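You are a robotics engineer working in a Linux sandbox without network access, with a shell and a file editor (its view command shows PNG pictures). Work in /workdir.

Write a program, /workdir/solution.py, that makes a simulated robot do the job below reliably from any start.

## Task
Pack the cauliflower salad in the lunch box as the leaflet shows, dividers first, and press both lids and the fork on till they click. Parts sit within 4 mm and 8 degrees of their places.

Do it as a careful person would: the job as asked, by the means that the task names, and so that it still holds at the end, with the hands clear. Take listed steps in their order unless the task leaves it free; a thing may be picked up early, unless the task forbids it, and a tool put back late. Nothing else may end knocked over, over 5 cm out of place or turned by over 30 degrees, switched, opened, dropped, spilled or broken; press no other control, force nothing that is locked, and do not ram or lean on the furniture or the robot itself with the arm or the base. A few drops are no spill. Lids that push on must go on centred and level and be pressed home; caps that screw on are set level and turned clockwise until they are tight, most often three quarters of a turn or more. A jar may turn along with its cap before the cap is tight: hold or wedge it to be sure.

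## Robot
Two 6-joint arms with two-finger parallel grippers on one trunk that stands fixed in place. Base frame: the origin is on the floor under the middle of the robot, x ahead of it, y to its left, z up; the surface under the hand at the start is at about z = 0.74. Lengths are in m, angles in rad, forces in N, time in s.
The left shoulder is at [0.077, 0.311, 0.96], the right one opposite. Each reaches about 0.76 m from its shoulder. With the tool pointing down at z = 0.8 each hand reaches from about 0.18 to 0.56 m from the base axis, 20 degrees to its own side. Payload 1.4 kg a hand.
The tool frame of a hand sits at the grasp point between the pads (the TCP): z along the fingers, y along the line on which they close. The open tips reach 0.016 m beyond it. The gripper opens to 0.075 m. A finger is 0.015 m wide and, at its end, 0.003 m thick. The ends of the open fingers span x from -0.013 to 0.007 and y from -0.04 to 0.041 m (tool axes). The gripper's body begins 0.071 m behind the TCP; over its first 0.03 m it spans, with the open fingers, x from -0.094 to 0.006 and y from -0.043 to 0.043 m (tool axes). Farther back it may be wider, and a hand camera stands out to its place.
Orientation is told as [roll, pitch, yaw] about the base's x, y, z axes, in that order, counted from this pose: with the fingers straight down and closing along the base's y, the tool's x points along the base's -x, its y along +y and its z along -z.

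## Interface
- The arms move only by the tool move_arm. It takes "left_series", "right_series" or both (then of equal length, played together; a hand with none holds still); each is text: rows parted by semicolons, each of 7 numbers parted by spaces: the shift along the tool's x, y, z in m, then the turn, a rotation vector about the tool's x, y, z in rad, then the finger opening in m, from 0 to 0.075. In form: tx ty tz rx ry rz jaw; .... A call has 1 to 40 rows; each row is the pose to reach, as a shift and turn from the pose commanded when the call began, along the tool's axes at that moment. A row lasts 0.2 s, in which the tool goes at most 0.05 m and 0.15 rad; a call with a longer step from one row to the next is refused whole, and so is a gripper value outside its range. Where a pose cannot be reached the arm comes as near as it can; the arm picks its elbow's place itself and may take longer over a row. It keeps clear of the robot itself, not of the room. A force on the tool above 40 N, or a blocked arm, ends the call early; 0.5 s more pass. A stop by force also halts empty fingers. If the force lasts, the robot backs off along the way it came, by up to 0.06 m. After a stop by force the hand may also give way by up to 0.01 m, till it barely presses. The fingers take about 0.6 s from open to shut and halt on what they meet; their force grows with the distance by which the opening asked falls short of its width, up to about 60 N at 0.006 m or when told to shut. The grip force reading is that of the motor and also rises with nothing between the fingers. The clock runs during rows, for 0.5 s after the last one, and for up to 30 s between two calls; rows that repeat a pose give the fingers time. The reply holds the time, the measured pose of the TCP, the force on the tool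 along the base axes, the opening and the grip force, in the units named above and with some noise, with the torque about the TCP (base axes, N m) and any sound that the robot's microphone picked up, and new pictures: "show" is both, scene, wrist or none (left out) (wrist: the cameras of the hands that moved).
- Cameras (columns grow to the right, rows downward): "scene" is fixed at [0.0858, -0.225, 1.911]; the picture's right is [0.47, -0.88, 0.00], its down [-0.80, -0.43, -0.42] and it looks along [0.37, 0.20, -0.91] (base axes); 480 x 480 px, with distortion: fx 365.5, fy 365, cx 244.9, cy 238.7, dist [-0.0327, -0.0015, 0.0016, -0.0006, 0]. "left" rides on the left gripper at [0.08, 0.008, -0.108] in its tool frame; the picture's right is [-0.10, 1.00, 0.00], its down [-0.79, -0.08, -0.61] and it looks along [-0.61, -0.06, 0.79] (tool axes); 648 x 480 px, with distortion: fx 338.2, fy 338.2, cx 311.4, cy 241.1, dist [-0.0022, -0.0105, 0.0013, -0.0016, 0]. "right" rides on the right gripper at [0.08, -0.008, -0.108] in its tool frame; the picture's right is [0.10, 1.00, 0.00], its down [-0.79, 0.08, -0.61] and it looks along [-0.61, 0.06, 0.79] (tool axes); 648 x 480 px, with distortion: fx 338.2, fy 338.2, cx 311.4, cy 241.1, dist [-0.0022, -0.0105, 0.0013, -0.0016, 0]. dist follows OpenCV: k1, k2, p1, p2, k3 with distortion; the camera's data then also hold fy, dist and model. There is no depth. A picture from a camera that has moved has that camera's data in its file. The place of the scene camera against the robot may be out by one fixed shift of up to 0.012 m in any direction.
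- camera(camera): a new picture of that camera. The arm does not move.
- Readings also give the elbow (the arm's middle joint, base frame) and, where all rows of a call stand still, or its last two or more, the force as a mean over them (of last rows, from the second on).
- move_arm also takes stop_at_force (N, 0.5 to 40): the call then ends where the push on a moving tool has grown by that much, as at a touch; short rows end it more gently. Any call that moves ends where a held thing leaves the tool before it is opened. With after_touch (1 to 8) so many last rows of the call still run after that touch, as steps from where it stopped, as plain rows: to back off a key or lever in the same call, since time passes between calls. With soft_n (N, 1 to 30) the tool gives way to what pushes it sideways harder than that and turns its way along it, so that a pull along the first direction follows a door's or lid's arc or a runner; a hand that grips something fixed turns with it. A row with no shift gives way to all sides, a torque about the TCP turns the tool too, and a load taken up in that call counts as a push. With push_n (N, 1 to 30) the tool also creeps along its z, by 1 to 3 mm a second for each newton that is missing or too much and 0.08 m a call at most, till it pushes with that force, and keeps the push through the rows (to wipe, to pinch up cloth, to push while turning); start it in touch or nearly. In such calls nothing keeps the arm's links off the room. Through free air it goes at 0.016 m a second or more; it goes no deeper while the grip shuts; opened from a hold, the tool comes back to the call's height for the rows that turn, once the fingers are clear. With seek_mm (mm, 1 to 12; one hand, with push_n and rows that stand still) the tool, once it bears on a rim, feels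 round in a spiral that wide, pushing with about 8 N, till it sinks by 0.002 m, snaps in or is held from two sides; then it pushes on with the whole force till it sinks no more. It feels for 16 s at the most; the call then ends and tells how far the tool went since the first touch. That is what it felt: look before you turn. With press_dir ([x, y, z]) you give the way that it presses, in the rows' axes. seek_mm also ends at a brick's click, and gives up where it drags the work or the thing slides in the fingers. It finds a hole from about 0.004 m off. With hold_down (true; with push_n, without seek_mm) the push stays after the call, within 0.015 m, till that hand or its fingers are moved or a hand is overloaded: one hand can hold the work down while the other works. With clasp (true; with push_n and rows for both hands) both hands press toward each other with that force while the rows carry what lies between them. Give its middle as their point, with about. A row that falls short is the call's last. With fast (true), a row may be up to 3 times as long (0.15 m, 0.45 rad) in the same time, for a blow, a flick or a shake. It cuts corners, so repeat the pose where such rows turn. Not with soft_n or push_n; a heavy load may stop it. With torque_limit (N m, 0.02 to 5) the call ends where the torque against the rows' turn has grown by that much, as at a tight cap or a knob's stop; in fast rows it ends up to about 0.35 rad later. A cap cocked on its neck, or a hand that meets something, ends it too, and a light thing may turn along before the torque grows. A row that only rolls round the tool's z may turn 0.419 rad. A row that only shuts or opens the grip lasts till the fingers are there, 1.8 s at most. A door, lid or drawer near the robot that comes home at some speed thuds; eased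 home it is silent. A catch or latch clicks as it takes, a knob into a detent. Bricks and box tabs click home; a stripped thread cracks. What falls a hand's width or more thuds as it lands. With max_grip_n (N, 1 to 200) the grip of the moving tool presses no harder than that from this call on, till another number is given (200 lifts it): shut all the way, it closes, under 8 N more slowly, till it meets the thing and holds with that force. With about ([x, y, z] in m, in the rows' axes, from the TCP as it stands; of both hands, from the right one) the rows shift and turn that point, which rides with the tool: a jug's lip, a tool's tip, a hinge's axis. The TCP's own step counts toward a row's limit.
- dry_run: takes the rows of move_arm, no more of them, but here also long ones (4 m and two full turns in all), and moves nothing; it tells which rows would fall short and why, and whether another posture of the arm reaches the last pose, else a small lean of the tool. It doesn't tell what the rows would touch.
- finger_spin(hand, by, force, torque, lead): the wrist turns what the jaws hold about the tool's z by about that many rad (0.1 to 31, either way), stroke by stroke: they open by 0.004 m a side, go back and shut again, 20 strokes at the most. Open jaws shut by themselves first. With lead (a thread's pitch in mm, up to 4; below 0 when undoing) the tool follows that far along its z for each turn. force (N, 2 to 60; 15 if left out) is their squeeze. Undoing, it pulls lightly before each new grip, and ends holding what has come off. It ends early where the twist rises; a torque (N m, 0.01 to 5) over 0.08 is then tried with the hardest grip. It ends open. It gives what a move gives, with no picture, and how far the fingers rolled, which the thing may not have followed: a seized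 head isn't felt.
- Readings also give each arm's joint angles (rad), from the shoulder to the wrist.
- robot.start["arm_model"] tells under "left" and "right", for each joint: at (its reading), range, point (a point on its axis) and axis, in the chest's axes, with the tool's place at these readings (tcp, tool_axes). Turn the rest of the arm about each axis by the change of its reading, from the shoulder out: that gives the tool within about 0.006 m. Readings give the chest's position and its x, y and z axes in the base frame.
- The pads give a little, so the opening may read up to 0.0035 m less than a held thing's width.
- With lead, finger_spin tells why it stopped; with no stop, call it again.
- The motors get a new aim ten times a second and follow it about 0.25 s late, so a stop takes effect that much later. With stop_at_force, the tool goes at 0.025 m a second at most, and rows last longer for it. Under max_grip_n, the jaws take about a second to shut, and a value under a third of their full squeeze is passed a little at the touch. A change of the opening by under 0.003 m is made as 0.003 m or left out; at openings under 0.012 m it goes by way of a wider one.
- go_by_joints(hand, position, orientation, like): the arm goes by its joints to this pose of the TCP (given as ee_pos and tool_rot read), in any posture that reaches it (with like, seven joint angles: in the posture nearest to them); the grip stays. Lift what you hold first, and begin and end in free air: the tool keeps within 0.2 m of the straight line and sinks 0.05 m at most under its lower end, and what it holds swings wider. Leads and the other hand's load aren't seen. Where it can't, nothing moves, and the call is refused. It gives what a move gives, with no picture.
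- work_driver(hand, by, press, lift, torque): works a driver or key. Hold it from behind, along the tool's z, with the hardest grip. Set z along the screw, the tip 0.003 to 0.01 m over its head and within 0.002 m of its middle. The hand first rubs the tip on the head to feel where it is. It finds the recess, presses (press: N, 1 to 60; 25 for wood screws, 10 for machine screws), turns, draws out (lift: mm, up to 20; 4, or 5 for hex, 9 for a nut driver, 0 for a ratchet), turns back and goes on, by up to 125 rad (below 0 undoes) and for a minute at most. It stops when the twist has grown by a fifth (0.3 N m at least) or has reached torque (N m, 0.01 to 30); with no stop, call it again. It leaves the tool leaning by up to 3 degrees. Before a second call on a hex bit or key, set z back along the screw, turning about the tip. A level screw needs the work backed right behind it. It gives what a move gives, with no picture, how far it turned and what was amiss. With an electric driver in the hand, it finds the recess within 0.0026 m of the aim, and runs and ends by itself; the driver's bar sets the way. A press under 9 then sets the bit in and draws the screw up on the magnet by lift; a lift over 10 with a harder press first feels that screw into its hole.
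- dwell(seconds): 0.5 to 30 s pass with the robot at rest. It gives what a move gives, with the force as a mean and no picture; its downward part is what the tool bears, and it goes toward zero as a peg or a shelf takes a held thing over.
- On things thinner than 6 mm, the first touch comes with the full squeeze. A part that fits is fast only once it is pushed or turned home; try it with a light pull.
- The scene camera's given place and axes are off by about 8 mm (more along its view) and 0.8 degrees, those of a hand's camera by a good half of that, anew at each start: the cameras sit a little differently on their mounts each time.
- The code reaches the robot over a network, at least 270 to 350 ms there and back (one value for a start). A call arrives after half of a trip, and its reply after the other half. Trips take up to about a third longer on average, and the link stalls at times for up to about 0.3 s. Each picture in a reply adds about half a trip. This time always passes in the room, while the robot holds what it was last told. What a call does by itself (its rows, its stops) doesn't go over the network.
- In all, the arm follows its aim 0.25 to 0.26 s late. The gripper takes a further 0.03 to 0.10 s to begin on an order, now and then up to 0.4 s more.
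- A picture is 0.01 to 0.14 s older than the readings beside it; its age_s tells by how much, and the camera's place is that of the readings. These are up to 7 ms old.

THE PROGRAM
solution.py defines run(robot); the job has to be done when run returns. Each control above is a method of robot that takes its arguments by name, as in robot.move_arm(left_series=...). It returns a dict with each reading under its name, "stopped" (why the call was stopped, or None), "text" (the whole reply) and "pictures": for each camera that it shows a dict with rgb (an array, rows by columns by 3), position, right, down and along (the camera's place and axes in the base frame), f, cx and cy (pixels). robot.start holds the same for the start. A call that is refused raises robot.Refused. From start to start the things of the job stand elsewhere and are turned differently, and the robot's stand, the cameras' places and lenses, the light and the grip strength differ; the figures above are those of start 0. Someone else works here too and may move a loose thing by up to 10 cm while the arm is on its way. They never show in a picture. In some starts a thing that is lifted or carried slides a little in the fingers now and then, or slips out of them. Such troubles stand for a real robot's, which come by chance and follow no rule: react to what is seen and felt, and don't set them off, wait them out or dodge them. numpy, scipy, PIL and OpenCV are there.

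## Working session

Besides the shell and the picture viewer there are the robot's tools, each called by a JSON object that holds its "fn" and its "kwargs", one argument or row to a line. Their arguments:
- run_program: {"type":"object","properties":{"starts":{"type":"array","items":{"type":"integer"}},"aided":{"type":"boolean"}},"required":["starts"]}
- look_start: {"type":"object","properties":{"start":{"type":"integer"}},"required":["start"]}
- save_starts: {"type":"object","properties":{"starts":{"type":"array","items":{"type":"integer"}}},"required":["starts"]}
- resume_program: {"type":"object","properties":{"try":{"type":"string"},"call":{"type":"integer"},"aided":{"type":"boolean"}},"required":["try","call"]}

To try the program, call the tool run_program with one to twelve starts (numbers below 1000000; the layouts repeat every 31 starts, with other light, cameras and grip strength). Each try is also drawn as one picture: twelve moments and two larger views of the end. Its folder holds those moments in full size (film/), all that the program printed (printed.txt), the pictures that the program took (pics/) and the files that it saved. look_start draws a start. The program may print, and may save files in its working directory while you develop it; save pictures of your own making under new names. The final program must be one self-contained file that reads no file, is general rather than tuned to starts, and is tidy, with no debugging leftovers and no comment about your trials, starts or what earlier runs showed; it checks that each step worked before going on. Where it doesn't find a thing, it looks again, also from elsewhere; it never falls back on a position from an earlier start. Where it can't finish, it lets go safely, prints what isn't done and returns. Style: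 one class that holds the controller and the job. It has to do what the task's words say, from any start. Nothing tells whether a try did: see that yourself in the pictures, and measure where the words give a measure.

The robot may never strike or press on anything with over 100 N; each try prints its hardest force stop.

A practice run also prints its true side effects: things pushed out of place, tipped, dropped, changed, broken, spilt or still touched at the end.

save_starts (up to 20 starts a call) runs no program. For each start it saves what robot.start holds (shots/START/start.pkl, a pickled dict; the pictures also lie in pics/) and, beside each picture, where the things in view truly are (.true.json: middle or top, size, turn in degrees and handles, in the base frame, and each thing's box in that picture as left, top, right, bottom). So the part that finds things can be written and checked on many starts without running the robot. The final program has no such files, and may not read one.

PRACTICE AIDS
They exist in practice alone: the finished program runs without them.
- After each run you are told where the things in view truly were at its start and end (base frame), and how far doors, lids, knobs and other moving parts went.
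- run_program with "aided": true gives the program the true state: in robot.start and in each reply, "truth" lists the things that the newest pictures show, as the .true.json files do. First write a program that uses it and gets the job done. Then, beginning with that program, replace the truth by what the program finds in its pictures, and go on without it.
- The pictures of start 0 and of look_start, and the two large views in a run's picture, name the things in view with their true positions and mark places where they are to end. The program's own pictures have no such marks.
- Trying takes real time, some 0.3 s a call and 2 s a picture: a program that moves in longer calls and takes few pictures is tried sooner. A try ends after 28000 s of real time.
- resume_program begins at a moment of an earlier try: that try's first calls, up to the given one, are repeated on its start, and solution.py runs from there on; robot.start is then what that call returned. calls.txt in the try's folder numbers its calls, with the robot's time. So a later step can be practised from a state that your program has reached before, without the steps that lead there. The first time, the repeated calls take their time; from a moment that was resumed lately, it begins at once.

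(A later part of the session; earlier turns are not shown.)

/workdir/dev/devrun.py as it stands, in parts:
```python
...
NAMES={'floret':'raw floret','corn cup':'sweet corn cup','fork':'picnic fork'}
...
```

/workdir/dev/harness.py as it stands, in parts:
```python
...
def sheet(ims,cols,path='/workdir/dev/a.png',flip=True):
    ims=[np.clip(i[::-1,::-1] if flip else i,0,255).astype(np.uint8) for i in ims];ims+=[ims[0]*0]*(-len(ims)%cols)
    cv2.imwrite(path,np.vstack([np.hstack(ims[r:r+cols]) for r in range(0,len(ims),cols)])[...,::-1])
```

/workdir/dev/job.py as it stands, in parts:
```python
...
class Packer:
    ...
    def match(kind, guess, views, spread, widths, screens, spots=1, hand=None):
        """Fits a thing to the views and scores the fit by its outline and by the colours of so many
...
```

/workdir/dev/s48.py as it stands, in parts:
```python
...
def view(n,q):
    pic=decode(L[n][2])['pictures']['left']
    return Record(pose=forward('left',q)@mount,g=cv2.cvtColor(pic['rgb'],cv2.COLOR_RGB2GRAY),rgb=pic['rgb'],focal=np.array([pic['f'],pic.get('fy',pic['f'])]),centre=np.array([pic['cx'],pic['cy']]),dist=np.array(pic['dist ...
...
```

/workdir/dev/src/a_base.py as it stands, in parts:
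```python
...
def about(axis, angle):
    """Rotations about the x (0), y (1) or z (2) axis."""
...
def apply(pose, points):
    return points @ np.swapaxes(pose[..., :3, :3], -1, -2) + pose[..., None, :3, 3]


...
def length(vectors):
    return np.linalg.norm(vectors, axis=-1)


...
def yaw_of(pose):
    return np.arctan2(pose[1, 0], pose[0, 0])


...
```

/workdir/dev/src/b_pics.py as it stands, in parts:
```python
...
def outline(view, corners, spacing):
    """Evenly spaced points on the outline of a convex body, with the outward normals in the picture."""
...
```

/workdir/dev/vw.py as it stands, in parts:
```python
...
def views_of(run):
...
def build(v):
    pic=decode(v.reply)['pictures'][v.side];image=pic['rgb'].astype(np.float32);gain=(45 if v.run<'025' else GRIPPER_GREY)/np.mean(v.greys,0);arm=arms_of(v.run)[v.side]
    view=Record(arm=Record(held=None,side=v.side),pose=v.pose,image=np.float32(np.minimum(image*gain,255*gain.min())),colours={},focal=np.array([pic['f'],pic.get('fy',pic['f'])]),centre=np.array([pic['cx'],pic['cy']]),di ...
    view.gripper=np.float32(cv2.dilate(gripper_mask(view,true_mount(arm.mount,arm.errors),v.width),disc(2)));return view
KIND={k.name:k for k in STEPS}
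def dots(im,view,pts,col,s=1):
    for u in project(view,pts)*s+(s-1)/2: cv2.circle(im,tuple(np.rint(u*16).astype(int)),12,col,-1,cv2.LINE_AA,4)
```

```bash
cd /workdir && sed -n '/DONE divider/,/DONE floret/p' runs/024_start31/printed.txt | grep -v "box sh" | cut -c1-150 | tail -n +8 | head -150
```

```text
143 PICK floret [0.481 0.01 ] right cost3.0 direct
146   confirm floret 1 sc0.96 seen1.00 d [0.0, 1.3, -0.1] e[1.6, 0.3, 0.2] t0/0
153   down [-1.5, -0.9, -1.8] [0.4, -0.2, 0.2] att [45.0, 15.0, -11.0] F [1.0, 1.0, 2.0]
157   grip sc0.63 seen0.91 w 36.4 d [-0.2, -0.0, -0.1] [-0.0, 0.0, 0.0] e[0.2, 0.8, 0.4] t0/1
161   grip sc0.64 seen0.91 w 36.4 d [-0.0, 0.0, 0.1] [0.0, 0.0, -0.0] e[0.2, 1.3, 1.1] t0/1
168   down [-0.9, 0.3, -1.1] [-0.7, 0.4, 0.4] att [85.0, 15.0, -11.0] F [-8.0, -4.0, 1.0]
170   let go est[0.4, -0.5, 0.4] t0 F [-5.0, -3.0, 1.0]
173   confirm floret 1 sc0.95 seen1.00 d [0.7, -1.1, -0.1] est[0.8, -1.1, -0.1] t0 TRUE[0.4, -4.2, 0.3] t0
173 PICK floret [0.381 0.012] right cost2.5 direct
175   confirm floret 1 sc0.97 seen1.00 d [-1.7, 0.4, -0.0] e[-1.1, -0.6, 1.0] t0/0
181   down [-0.2, -0.5, -0.2] [-0.1, 0.3, -0.2] att [15.0, 7.0, -11.0] F [-0.0, -1.0, 2.0]
185   grip sc0.63 seen0.80 w 37.1 d [-0.0, -0.0, -0.0] [-0.0, -0.0, 0.0] e[0.1, -2.9, 0.5] t0/1
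189   grip sc0.62 seen0.76 w 37.1 d [0.0, -0.0, 0.0] [-0.0, -0.0, 0.0] e[-1.4, -2.5, 0.5] t0/0
200   down [1.2, 1.0, 0.8] [-0.1, 0.1, 0.5] att [85.0, 7.0, -11.0] F [-4.0, -2.0, 2.0]
203   let go est[-0.1, -0.5, 2.4] t0 F [-5.0, -2.0, 1.0]
206   confirm floret 1 sc0.93 seen0.77 d [0.6, 2.0, 0.1] est[0.4, 2.1, 0.1] t0 TRUE[0.3, 1.8, 0.3] t0
206 PICK floret [0.379 0.166] right cost3.0 direct
208   confirm floret 1 sc0.96 seen1.00 d [-2.4, 1.2, -0.0] e[0.2, 0.7, 0.9] t0/0
215   down [0.3, 0.7, 0.5] [0.6, 0.3, -0.2] att [30.0, 22.0, 11.0] F [1.0, 0.0, 3.0]
219   grip sc0.69 seen0.96 w 38.2 d [-0.1, 0.1, 0.1] [0.0, 0.0, -0.0] e[0.4, 0.2, 0.7] t0/1
223   grip sc0.67 seen0.99 w 38.2 d [-0.0, 0.1, 0.2] [0.0, 0.0, -0.0] e[0.1, 1.0, 0.5] t0/1
227   grip sc0.67 seen0.99 w 38.2 d [-0.0, 0.1, 0.2] [0.0, 0.0, -0.0] e[0.4, 0.9, 0.3] t0/1
231   grip sc0.66 seen0.96 w 38.2 d [-0.1, 0.0, 0.1] [0.0, 0.0, -0.0] e[0.3, 1.3, -0.1] t0/0
233   PUT FAILED
235   grip sc0.67 seen0.99 w 38.2 d [-0.1, 0.1, 0.1] [0.0, 0.0, -0.0] e[-0.1, 2.0, 0.0] t0/1
239   grip sc0.67 seen1.00 w 38.2 d [-0.1, 0.1, 0.1] [0.0, 0.0, -0.0] e[0.5, 1.9, -0.5] t0/1
243   grip sc0.65 seen0.96 w 38.2 d [-0.1, 0.1, 0.1] [0.0, 0.0, -0.0] e[-0.2, 2.2, -0.1] t0/1
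247   grip sc0.66 seen0.93 w 38.2 d [-0.0, 0.1, 0.1] [0.0, 0.0, -0.0] e[-0.2, 1.5, 0.2] t0/1
249   PUT FAILED
251   grip sc0.93 seen1.00 w 38.2 d [-0.2, 0.1, -0.2] [0.0, 0.0, -0.0] e[1.4, 1.5, 0.5] t1/1
256   down [0.9, 1.2, 1.1] [-0.5, 0.5, 0.3] att [30.0, 23.0, 12.0] F [-0.0, -0.0, 3.0]
258 STUDY floret [0.33 0.  ]
265   studied [0.83, 0.27, 0.23, 0.26, 0.26, 0.23, 0.32, 0.25, 0.22] e[0.9, -0.8, 0.6] t0/0
265 PICK floret [0.55  0.207] left cost3.9 [0.41 0.02]
267   confirm floret 1 sc0.87 seen1.00 d [-1.3, 1.0, -0.0] e[0.8, 1.1, 0.8] t0/0
273   down [-3.4, 1.5, -2.9] [1.0, 0.3, 0.2] att [-120.0, -15.0, 0.0] F [-2.0, 1.0, 2.0]
278   grip sc0.81 seen1.00 w 37.8 d [0.0, 0.0, 0.2] [-0.0, 0.0, -0.0] e[1.7, 0.4, 0.7] t0/1
282   down [-2.0, 1.2, 0.4] [0.3, -0.1, 0.5] att [45.0, -16.0, -0.0] F [2.0, -0.0, 4.0]
/workdir/dev/job.py:951: RuntimeWarning: Mean of empty slice.
  arm.greys.append(image[cv2.erode(gripper, disc(6)) > 0].mean(0))
numpy/_core/_methods.py:136: RuntimeWarning: invalid va
  ret = um.true_divide(
285   confirm floret 1 sc0.19 seen1.00 d [-1.9, 1.3, -0.0] e[3.5, -1.0, -0.3] t0/0
285 STUDY floret [0.41 0.02]
291   studied [0.84, 0.27, 0.23, 0.29, 0.26, 0.26, 0.34, 0.26, 0.27] e[1.4, -0.6, 0.6] t0/0
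291 PICK floret [0.407 0.02 ] right cost2.4 direct
295   confirm floret 1 sc0.96 seen1.00 d [-0.6, 1.5, -0.0] e[0.8, 1.0, 0.6] t0/0
304   down [-0.5, 0.3, -0.7] [0.3, 0.7, -0.2] att [135.0, -15.0, -0.0] F [-0.0, -1.0, 2.0]
309   grip sc0.79 seen0.83 w 37.1 d [-0.1, -0.0, 0.2] [-0.0, 0.0, -0.0] e[0.1, -0.7, -0.5] t0/0
325   down [-0.2, -0.1, -1.2] [0.0, 0.7, -0.0] att [-50.0, -14.0, 0.0] F [-8.0, -2.0, 2.0]
325   let go est[-0.3, -0.1, 0.3] t0 F [-8.0, -2.0, 2.0]
328   confirm floret 1 sc0.99 seen1.00 d [-1.8, -1.2, -0.0] est[-1.7, -1.4, -0.0] t0 TRUE[-2.4, -1.9, 0.3] t0
328 PICK floret [0.444 0.289] left cost3.8 direct
331   confirm floret 1 sc0.90 seen1.00 d [-1.8, 0.4, -0.1] e[1.3, 0.8, 1.9] t5/0
340   down [-0.7, -0.3, -0.9] [0.0, 0.2, 0.2] att [-90.0, 17.0, -9.0] F [-0.0, 0.0, 2.0]
344   grip sc0.76 seen1.00 w 36.7 d [0.5, 0.0, 0.5] [-0.0, 0.0, 0.0] e[0.1, 0.8, 0.5] t0/6
352   down [2.8, -3.3, 6.9] [0.0, -1.5, -0.8] att [-6.0, 23.0, -12.0] F [-2.0, 2.0, 2.0]
356   let go est[1.0, -0.8, 2.0] t1 F [-4.0, 5.0, 2.0]
359   confirm floret 1 sc0.82 seen0.64 d [3.4, -2.0, 0.2] est[3.6, -1.7, 0.2] t0 TRUE[5.2, -1.4, 0.3] t0
359 INSPECT 1
366   confirm floret 3 sc0.93 seen0.93 d [2.8, -0.4, 0.1] est[6.5, -1.9, 0.3] t0 TRUE[5.3, -1.3, 0.3] t0
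366 PICK floret [ 0.457 -0.122] right cost2.5 direct
368   confirm floret 1 sc0.97 seen0.66 d [-0.8, 0.9, 0.1] est[5.6, -1.0, 0.4] t0 TRUE[5.3, -1.4, 0.3] t0
374   down [-3.4, -1.3, -2.3] [-0.6, 0.6, -0.2] att [85.0, 15.0, 12.0] F [-4.0, -1.0, 2.0]
378   grip sc0.71 seen0.85 w 38.9 d [-0.2, -0.1, 0.2] [-0.0, 0.0, 0.0] e[-0.5, 0.2, 0.6] t0/1
390   down [-1.6, -0.6, -0.4] [-0.3, 0.6, 0.1] att [85.0, 14.0, 11.0] F [-1.0, -1.0, 3.0]
394   let go est[-1.6, -0.7, 1.1] t0 F [-0.0, -1.0, 4.0]
397   confirm floret 1 sc0.95 seen0.69 d [-1.0, 0.8, 0.1] est[-1.0, 0.7, 0.1] t0 TRUE[-1.7, -0.9, 0.3] t0
397 PICK floret [0.504 0.383] left cost1.7 direct
400   confirm floret 1 sc0.86 seen1.00 d [-1.2, 0.9, -0.1] e[3.3, -0.5, -0.2] t0/0
408   down [-5.0, -1.6, -4.2] [-0.1, 1.6, -0.1] att [-45.0, 30.0, 11.0] F [-1.0, 0.0, 3.0]
412   grip sc0.59 seen0.94 w 37.1 d [-0.1, 0.0, 0.1] [0.0, 0.0, -0.0] e[-0.0, -2.7, -1.6] t0/0
422   down [-2.4, 0.8, -2.8] [0.7, 0.2, 0.1] att [-95.0, 29.0, 11.0] F [-1.0, 1.0, 2.0]
426   let go est[0.4, 0.0, 8.5] t0 F [5.0, -3.0, -3.0]
   ! 427 move_arm ["left hand out of reach, approached as far as the arm can: row 1 (row 1: the arm can't take that pose from this posture; short by 0
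431   confirm floret 1 sc0.87 seen0.49 d [-1.2, 3.5, -0.3] est[-1.6, 3.4, -0.3] t0 TRUE[-3.0, 4.9, 0.3] t0
431 INSPECT 1
438   confirm floret 3 sc0.94 seen1.00 d [0.1, 1.4, 0.1] est[-1.6, 4.8, -0.2] t0 TRUE[-2.8, 4.9, 0.3] t0
438 PICK floret [ 0.5   -0.069] right cost1.0 direct
440   confirm floret 1 sc0.97 seen1.00 d [-0.3, 0.2, 0.0] est[-1.9, 4.9, -0.1] t0 TRUE[-2.7, 4.9, 0.3] t0
446   down [1.3, 0.6, 3.2] [-0.2, -0.1, 0.1] att [85.0, 22.0, 0.0] F [-0.0, -0.0, 2.0]
450   grip sc0.76 seen0.93 w 38.5 d [-0.1, -0.0, -0.0] [-0.0, -0.0, 0.0] e[0.4, 0.4, -0.3] t0/0
457   down [0.0, 0.2, 1.3] [-0.9, -1.0, 0.3] att [85.0, 23.0, 0.0] F [7.0, 3.0, -1.0]
458   let go est[0.1, 0.0, 2.9] t0 F [8.0, 3.0, -2.0]
461   confirm floret 1 sc0.96 seen1.00 d [0.5, -0.9, 0.0] est[0.6, -0.8, 0.0] t0 TRUE[-0.1, -0.9, 0.3] t0
461 PICK floret [ 0.33  -0.002] right cost0.0 direct
463   confirm floret 1 sc0.97 seen1.00 d [0.1, 1.4, 0.1] e[1.0, 0.6, 0.7] t0/0
472   down [-0.1, -0.5, -0.4] [0.1, -0.3, -0.2] att [30.0, 15.0, -0.0] F [0.0, -1.0, 3.0]
476   grip sc0.67 seen0.86 w 37.8 d [-0.2, 0.0, -0.0] [0.0, 0.0, -0.0] e[0.8, 0.3, 0.4] t0/0
484   down [0.4, 0.0, 0.5] [-1.6, -0.1, -0.8] att [85.0, 15.0, 0.0] F [0.0, -0.0, 2.0]
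485   let go est[0.1, -0.3, 1.8] t1 F [-1.0, -0.0, 2.0]
488   confirm floret 1 sc0.97 seen0.69 d [0.1, 0.4, 0.0] est[0.0, 0.4, 0.0] t0 TRUE[-0.5, -0.1, 0.3] t0
488 INSPECT 6
494   confirm floret 3 sc0.95 seen1.00 d [0.5, -0.6, 0.2] est[1.1, -1.4, 0.2] t0 TRUE[0.4, -0.9, 0.3] t0
494   confirm floret 3 sc0.91 seen0.77 d [1.3, -1.8, 0.2] est[2.3, -2.8, 0.1] t0 TRUE[1.8, -3.4, 0.3] t0
494   confirm floret 3 sc0.94 seen0.75 d [1.2, -0.4, 0.2] est[1.7, 1.8, 0.2] t0 TRUE[0.7, 1.3, 0.3] t0
494   confirm floret 3 sc0.90 seen0.93 d [0.3, -1.2, 0.3] est[0.5, -0.8, 0.3] t0 TRUE[-0.4, -0.1, 0.3] t0
494   confirm floret 3 sc0.84 seen0.83 d [0.1, -0.8, 0.3] est[-0.8, -0.1, 0.4] t0 TRUE[-1.5, -0.6, 0.3] t0
494   confirm floret 3 sc0.91 seen0.90 d [0.3, 1.4, 0.0] est[-1.5, 0.1, -0.0] t0 TRUE[-1.8, -0.5, 0.3] t0
494 PICK floret [ 0.554 -0.082] right cost6.5 direct
496   confirm floret 1 sc0.89 seen0.99 d [-0.8, -0.8, -0.1] est[1.6, -3.6, -0.1] t0 TRUE[1.8, -3.4, 0.3] t0
504   down [5.1, 1.4, 26.0] [-0.1, -1.8, -0.2] att [100.0, 15.0, -11.0] F [-1.0, -0.0, 10.0]
506   PICK FAILED w 46.8
506 STUDY floret [ 0.553 -0.083]
512   studied [0.67, 0.19, 0.24, 0.5, 0.45, 0.2, 0.28, 0.44, 0.33] e[0.6, -1.9, -0.2] t0/0
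512 PICK floret [ 0.56  -0.082] right cost6.2 direct
514   confirm floret 1 sc0.92 seen1.00 d [-0.9, 1.9, -0.0] est[1.5, -1.9, -0.3] t0 TRUE[1.0, -3.1, 0.3] t0
522   down [4.6, 1.3, 25.1] [0.7, -1.1, 0.0] att [99.0, 15.0, -12.0] F [-3.0, -1.0, 9.0]
524   PICK FAILED w 46.8
524 STUDY floret [ 0.56 -0.08]
530   studied [0.7, 0.16, 0.22, 0.5, 0.46, 0.21, 0.26, 0.49, 0.37] e[0.7, -1.0, -0.4] t0/0
530 PICK floret [ 0.568 -0.079] right cost6.3 direct
532   confirm floret 1 sc0.87 seen0.93 d [-1.1, 1.6, 0.0] est[1.5, -2.0, -0.2] t0 TRUE[1.5, -3.8, 0.3] t0
541   down [-5.4, -1.9, -6.9] [-0.2, 1.3, 0.4] att [98.0, 22.0, -12.0] F [-5.0, -2.0, 3.0]
545   grip sc0.62 seen0.86 w 38.2 d [0.2, -0.0, 0.3] [-0.0, 0.0, 0.0] e[0.4, 1.1, -1.0] t0/0
553   down [-2.9, -1.5, -4.4] [-1.3, 0.7, -0.6] att [82.0, 23.0, -11.0] F [-6.0, -3.0, 2.0]
557   let go est[-0.9, -0.8, 5.4] t1 F [-4.0, -2.0, 2.0]
560   confirm floret 1 sc0.90 seen1.00 d [-1.9, -1.5, -0.2] est[-1.7, -1.8, -0.2] t0 TRUE[-2.5, -4.6, 0.3] t0
560 INSPECT 1
566   confirm floret 3 sc0.88 seen0.99 d [1.0, -1.9, 0.3] est[-0.3, -3.4, 0.1] t0 TRUE[-2.1, -4.8, 0.3] t0
566 INSPECT 6
572   confirm floret 3 sc0.94 seen1.00 d [-7.1, 0.7, -0.0] est[-6.0, -1.7, 0.2] t0 TRUE[-7.1, -2.4, 0.3] t0
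572   confirm floret 3 sc0.93 seen0.84 d [-0.5, 0.4, 0.2] est[-0.9, -3.1, 0.3] t0 TRUE[-2.2, -4.7, 0.3] t0
572   confirm floret 3 sc0.92 seen0.76 d [-0.1, 0.3, 0.1] est[1.5, 2.0, 0.3] t0 TRUE[0.9, 1.3, 0.3] t0
572   confirm floret 3 sc0.89 seen0.87 d [-0.1, 0.1, 0.2] est[0.4, -0.7, 0.5] t0 TRUE[-0.3, -0.9, 0.3] t0
572   confirm floret 3 sc0.87 seen0.94 d [-0.3, -0.3, 0.3] est[-1.0, -0.5, 0.6] t0 TRUE[-1.8, -1.2, 0.3] t0
572   confirm floret 3 sc0.91 seen1.00 d [-0.3, 0.0, 0.1] est[-1.8, 0.1, 0.1] t0 TRUE[-2.7, -0.8, 0.3] t0
572 PICK floret [ 0.512 -0.07 ] right cost2.4 direct
574   confirm floret 1 sc0.95 seen1.00 d [-1.4, 0.6, 0.0] est[-7.4, -1.4, 0.2] t0 TRUE[-7.9, -2.5, 0.3] t0
580   down [-0.4, 0.1, -0.7] [-0.5, 0.4, 0.2] att [81.0, 22.0, 0.0] F [0.0, 0.0, 3.0]
584   grip sc0.78 seen0.80 w 38.2 d [-1.1, -0.0, -0.6] [0.0, 0.1, -0.0] e[0.4, -0.7, 0.5] t0/0
590   down [2.0, 0.6, -0.4] [-0.1, -0.4, -0.1] att [82.0, 22.0, -0.0] F [-0.0, 0.0, 2.0]
594   let go est[1.7, 0.8, 0.5] t0 F [-6.0, -2.0, 2.0]
597   confirm floret 1 sc0.94 seen1.00 d [1.3, 1.6, 0.2] est[1.1, 1.8, 0.1] t0 TRUE[0.6, 0.7, 0.3] t0
597 INSPECT 6
603   confirm floret 3 sc0.97 seen1.00 d [0.6, -0.1, 0.0] est[1.8, 1.7, 0.2] t0 TRUE[0.7, 0.7, 0.3] t0
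603   confirm floret 3 sc0.96 seen0.94 d [1.6, -0.3, 0.1] est[0.8, -3.1, 0.4] t0 TRUE[-0.1, -4.5, 0.3] t0
603   confirm floret 3 sc0.94 seen0.90 d [0.0, -0.2, 0.1] est[1.6, 1.8, 0.5] t0 TRUE[1.0, 1.2, 0.3] t0
603   confirm floret 3 sc0.94 seen0.93 d [-0.4, 0.1, 0.1] est[0.1, -0.7, 0.7] t0 TRUE[-0.2, -0.9, 0.3] t0
603   confirm floret 3 sc0.87 seen0.92 d [-0.2, 0.2, 0.1] est[-1.3, -0.2, 0.7] t0 TRUE[-1.7, -1.1, 0.3] t0
603   confirm floret 3 sc0.91 seen0.98 d [-0.3, 0.2, -0.1] est[-2.1, 0.3, -0.1] t0 TRUE[-2.6, -0.7, 0.3] t0
603 DONE floret
```

```bash
cd /workdir && cat > dev/s64.py <<'E'
from vw import *
import re
def table(run,kinds=('floret','cucumber chunk')):
  V=views_of(run);lines=open('/workdir/runs/%s/printed.txt'%run).read().split('\n');att=None
  for i,l in enumerate(lines):
    m=re.match(r'(\d+)   down .* att (\[.*\]) F',l)
    if m: att=eval(m.group(2))
    m=re.match(r'(\d+)   let go est(\[.*?\]) t(\d+)',l)
    if not m: continue
    n=int(m.group(1));est=np.array(eval(m.group(2)))
    before=[v for v in V if v.n<=n][-1];after=[v for v in V if v.n>n][0]
    held=[t for t in before.things if t[3]]
    if not held or held[0][0] not in kinds: continue
    K=KIND[held[0][0]];name=NAMES.get(K.name,K.name)
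    def tr(v,near):
        T=v.reply['truth'];b=[t for t in T if t['name']=='lunch box'];c=[t for t in T if t['name']==name]
        if not b or not c: return None
        return np.array(min(c,key=lambda t:length(t['centre']-near))['centre']),np.array(b[0]['centre'])-(0,0,.025)
    mid=apply(held[0][1],UP[None]*K.height/2)[0];a=tr(before,mid);b=tr(after,mid)
    if not a or not b: continue
    box=after.box;R=about(2,-yaw_of(box))
    meas=R@((mid-box[:3,3])-(a[0]-a[1]))*1e3
    P=min(K.places,key=lambda P:length((box@P)[:3,3]-mid));fin=(R@(b[0]-b[1])-P[:3,3])*1e3
    dyn=fin[:2]-(est-meas)[:2];h=np.radians(att[0])-yaw_of(box);Q=about(2,-h)[:2,:2]
    print(run[-7:],n,K.name[:4],before.side[0],'att',att,'drop',est[2],'| in hand axes: aim',(Q@est[:2]).round(1),'meas',(Q@meas[:2]).round(1),'(box',(Q@(box[:2,3]-a[1][:2])*1e3).round(1),') dyn',(Q@dyn).round(1),'final',(Q@fin[:2]).round(1),'%.1f'%length(fin[:2]))
for run in sys.argv[1:]: table(run)
E
OMP_NUM_THREADS=1 python dev/s64.py 024_start31 024_start32 2>&1 | cut -c1-220
```

```text
start31 170 flor r att [85.0, 15.0, -11.0] drop 0.4 | in hand axes: aim [-0.5 -0.4] meas [ 2.8 -0.5] (box [-1.3  0.1] ) dyn [-0.6 -0.1] final [-4. -0.] 4.0
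start31 203 flor r att [85.0, 7.0, -11.0] drop 2.4 | in hand axes: aim [-0.5  0.1] meas [-2.4  0.7] (box [-0.5 -0.5] ) dyn [-0.4  0. ] final [ 1.5 -0.6] 1.6
start31 325 flor r att [-50.0, -14.0, 0.0] drop 0.3 | in hand axes: aim [-0.1 -0.3] meas [0.2 0.7] (box [-0.7 -0.6] ) dyn [ 0.  -1.6] final [-0.3 -2.6] 2.6
start31 356 flor l att [-6.0, 23.0, -12.0] drop 2.0 | in hand axes: aim [ 1.  -0.8] meas [-1.9  1.9] (box [ 2.5 -0.8] ) dyn [2.1 1. ] final [ 5.  -1.7] 5.3
start31 394 flor r att [85.0, 14.0, 11.0] drop 1.1 | in hand axes: aim [-0.7  1.6] meas [-0.4 -0.5] (box [0.5 0.9] ) dyn [-0.7 -0.3] final [-1.   1.8] 2.1
start31 426 flor l att [-95.0, 29.0, 11.0] drop 8.5 | in hand axes: aim [-0.   0.4] meas [3.8 1.7] (box [-2.4 -1.4] ) dyn [-1.2 -0.7] final [-4.9 -2. ] 5.3
start31 458 flor r att [85.0, 23.0, 0.0] drop 2.9 | in hand axes: aim [-0.  -0.1] meas [ 1.  -0.3] (box [0.3 0.7] ) dyn [ 0.1 -0.1] final [-0.9  0.1] 0.9
start31 485 flor r att [85.0, 15.0, 0.0] drop 1.8 | in hand axes: aim [-0.3 -0.1] meas [ 0.2 -0.5] (box [0.6 0.3] ) dyn [0.4 0.1] final [-0.1  0.5] 0.5
start31 557 flor r att [82.0, 23.0, -11.0] drop 5.4 | in hand axes: aim [-0.8  0.9] meas [ 3.2 -1.3] (box [-1.9  1.1] ) dyn [-0.6  0.1] final [-4.6  2.4] 5.2
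start31 594 flor r att [82.0, 22.0, -0.0] drop 0.5 | in hand axes: aim [ 0.8 -1.7] meas [0.1 0.5] (box [-0.7  0.3] ) dyn [0.  1.7] final [ 0.7 -0.5] 0.9
start32 271 flor l att [-112.0, 8.0, 11.0] drop 1.4 | in hand axes: aim [ 0.  -0.5] meas [ 1.7 -1.1] (box [-0.5  1.8] ) dyn [0.2 0. ] final [-1.5  0.6] 1.6
start32 354 flor l att [-6.0, 51.0, -11.0] drop 6.8 | in hand axes: aim [ 0.9 -0.2] meas [-4.7  1.7] (box [ 0.8 -0.6] ) dyn [0.7 0.9] final [ 6.2 -0.9] 6.3
start32 407 flor l att [-63.0, 53.0, 6.0] drop 1.5 | in hand axes: aim [-0.2 -0.7] meas [-2.9  0.9] (box [-4.6 -1.8] ) dyn [-0.1 -0.3] final [ 2.7 -1.9] 3.3
start32 443 flor l att [-61.0, 52.0, 12.0] drop 5.6 | in hand axes: aim [-0.8  0.6] meas [1.5 1. ] (box [-1.3 -1.1] ) dyn [-0.9  0.2] final [-3.1 -0.2] 3.2
start32 475 flor l att [-91.0, 23.0, -12.0] drop 1.0 | in hand axes: aim [-0.1  0.2] meas [1.3 0.4] (box [ 0.7 -1.2] ) dyn [ 0.  -0.3] final [-1.3 -0.5] 1.5
start32 535 flor l att [43.0, -7.0, -0.0] drop 5.2 | in hand axes: aim [-0.4 -0. ] meas [-0.3 -0.1] (box [ 0.4 -0.2] ) dyn [-0.   0.2] final [-0.1  0.3] 0.3
start32 563 flor l att [-92.0, 14.0, -0.0] drop 0.8 | in hand axes: aim [-0.4 -0.3] meas [-0.8  0.4] (box [1.5 0.2] ) dyn [-0.2  1. ] final [0.2 0.3] 0.4
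start32 589 flor l att [-91.0, 37.0, -0.0] drop 1.0 | in hand axes: aim [0.3 0.4] meas [ 0.5 -0.6] (box [ 1.2 -0.5] ) dyn [-0.6  0. ] final [-0.8  1. ] 1.3
start32 659 flor l att [-91.0, 15.0, 11.0] drop 8.4 | in hand axes: aim [0.9 1.7] meas [ 0.3 -0.2] (box [-0.   0.6] ) dyn [ 0.1 -1.4] final [0.7 0.6] 0.9
start32 702 cucu l att [-81.0, 29.0, 12.0] drop 6.9 | in hand axes: aim [ 0.7 -2.5] meas [1.6 0.4] (box [-1.1 -0.5] ) dyn [-0.7  1.3] final [-1.7 -1.7] 2.4
start32 748 cucu l att [-85.0, 26.0, -12.0] drop 4.4 | in hand axes: aim [-0.1  2.6] meas [-0.8  0. ] (box [1.  0.3] ) dyn [ 0.1 -0.7] final [0.9 1.9] 2.1
start32 790 cucu l att [-90.0, 27.0, -0.0] drop -0.7 | in hand axes: aim [-0.7 -0.4] meas [-0.2  0.8] (box [1.6 0. ] ) dyn [0.3 1.2] final [-0.2  0.1] 0.2
```

```bash
cd /workdir && cat > dev/s65.py <<'E'
from vw import *
ims=[]
for run,ns in (('024_start31',(168,352,422,553)),('024_start32',(352,405))):
    V=views_of(run)
    for n in ns:
        v=[v for v in V if v.n<=n][-1];view=build(v);im=np.clip(view.image*1.2,0,255).astype(np.uint8).copy()
        dots(im,view,outline(view,apply(v.box,BOX_SHELL.corners),.008)[0],(255,255,0));ims.append(im)
sheet(ims,2)
E
OMP_NUM_THREADS=1 python dev/s65.py
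```

```text
(no output)
```

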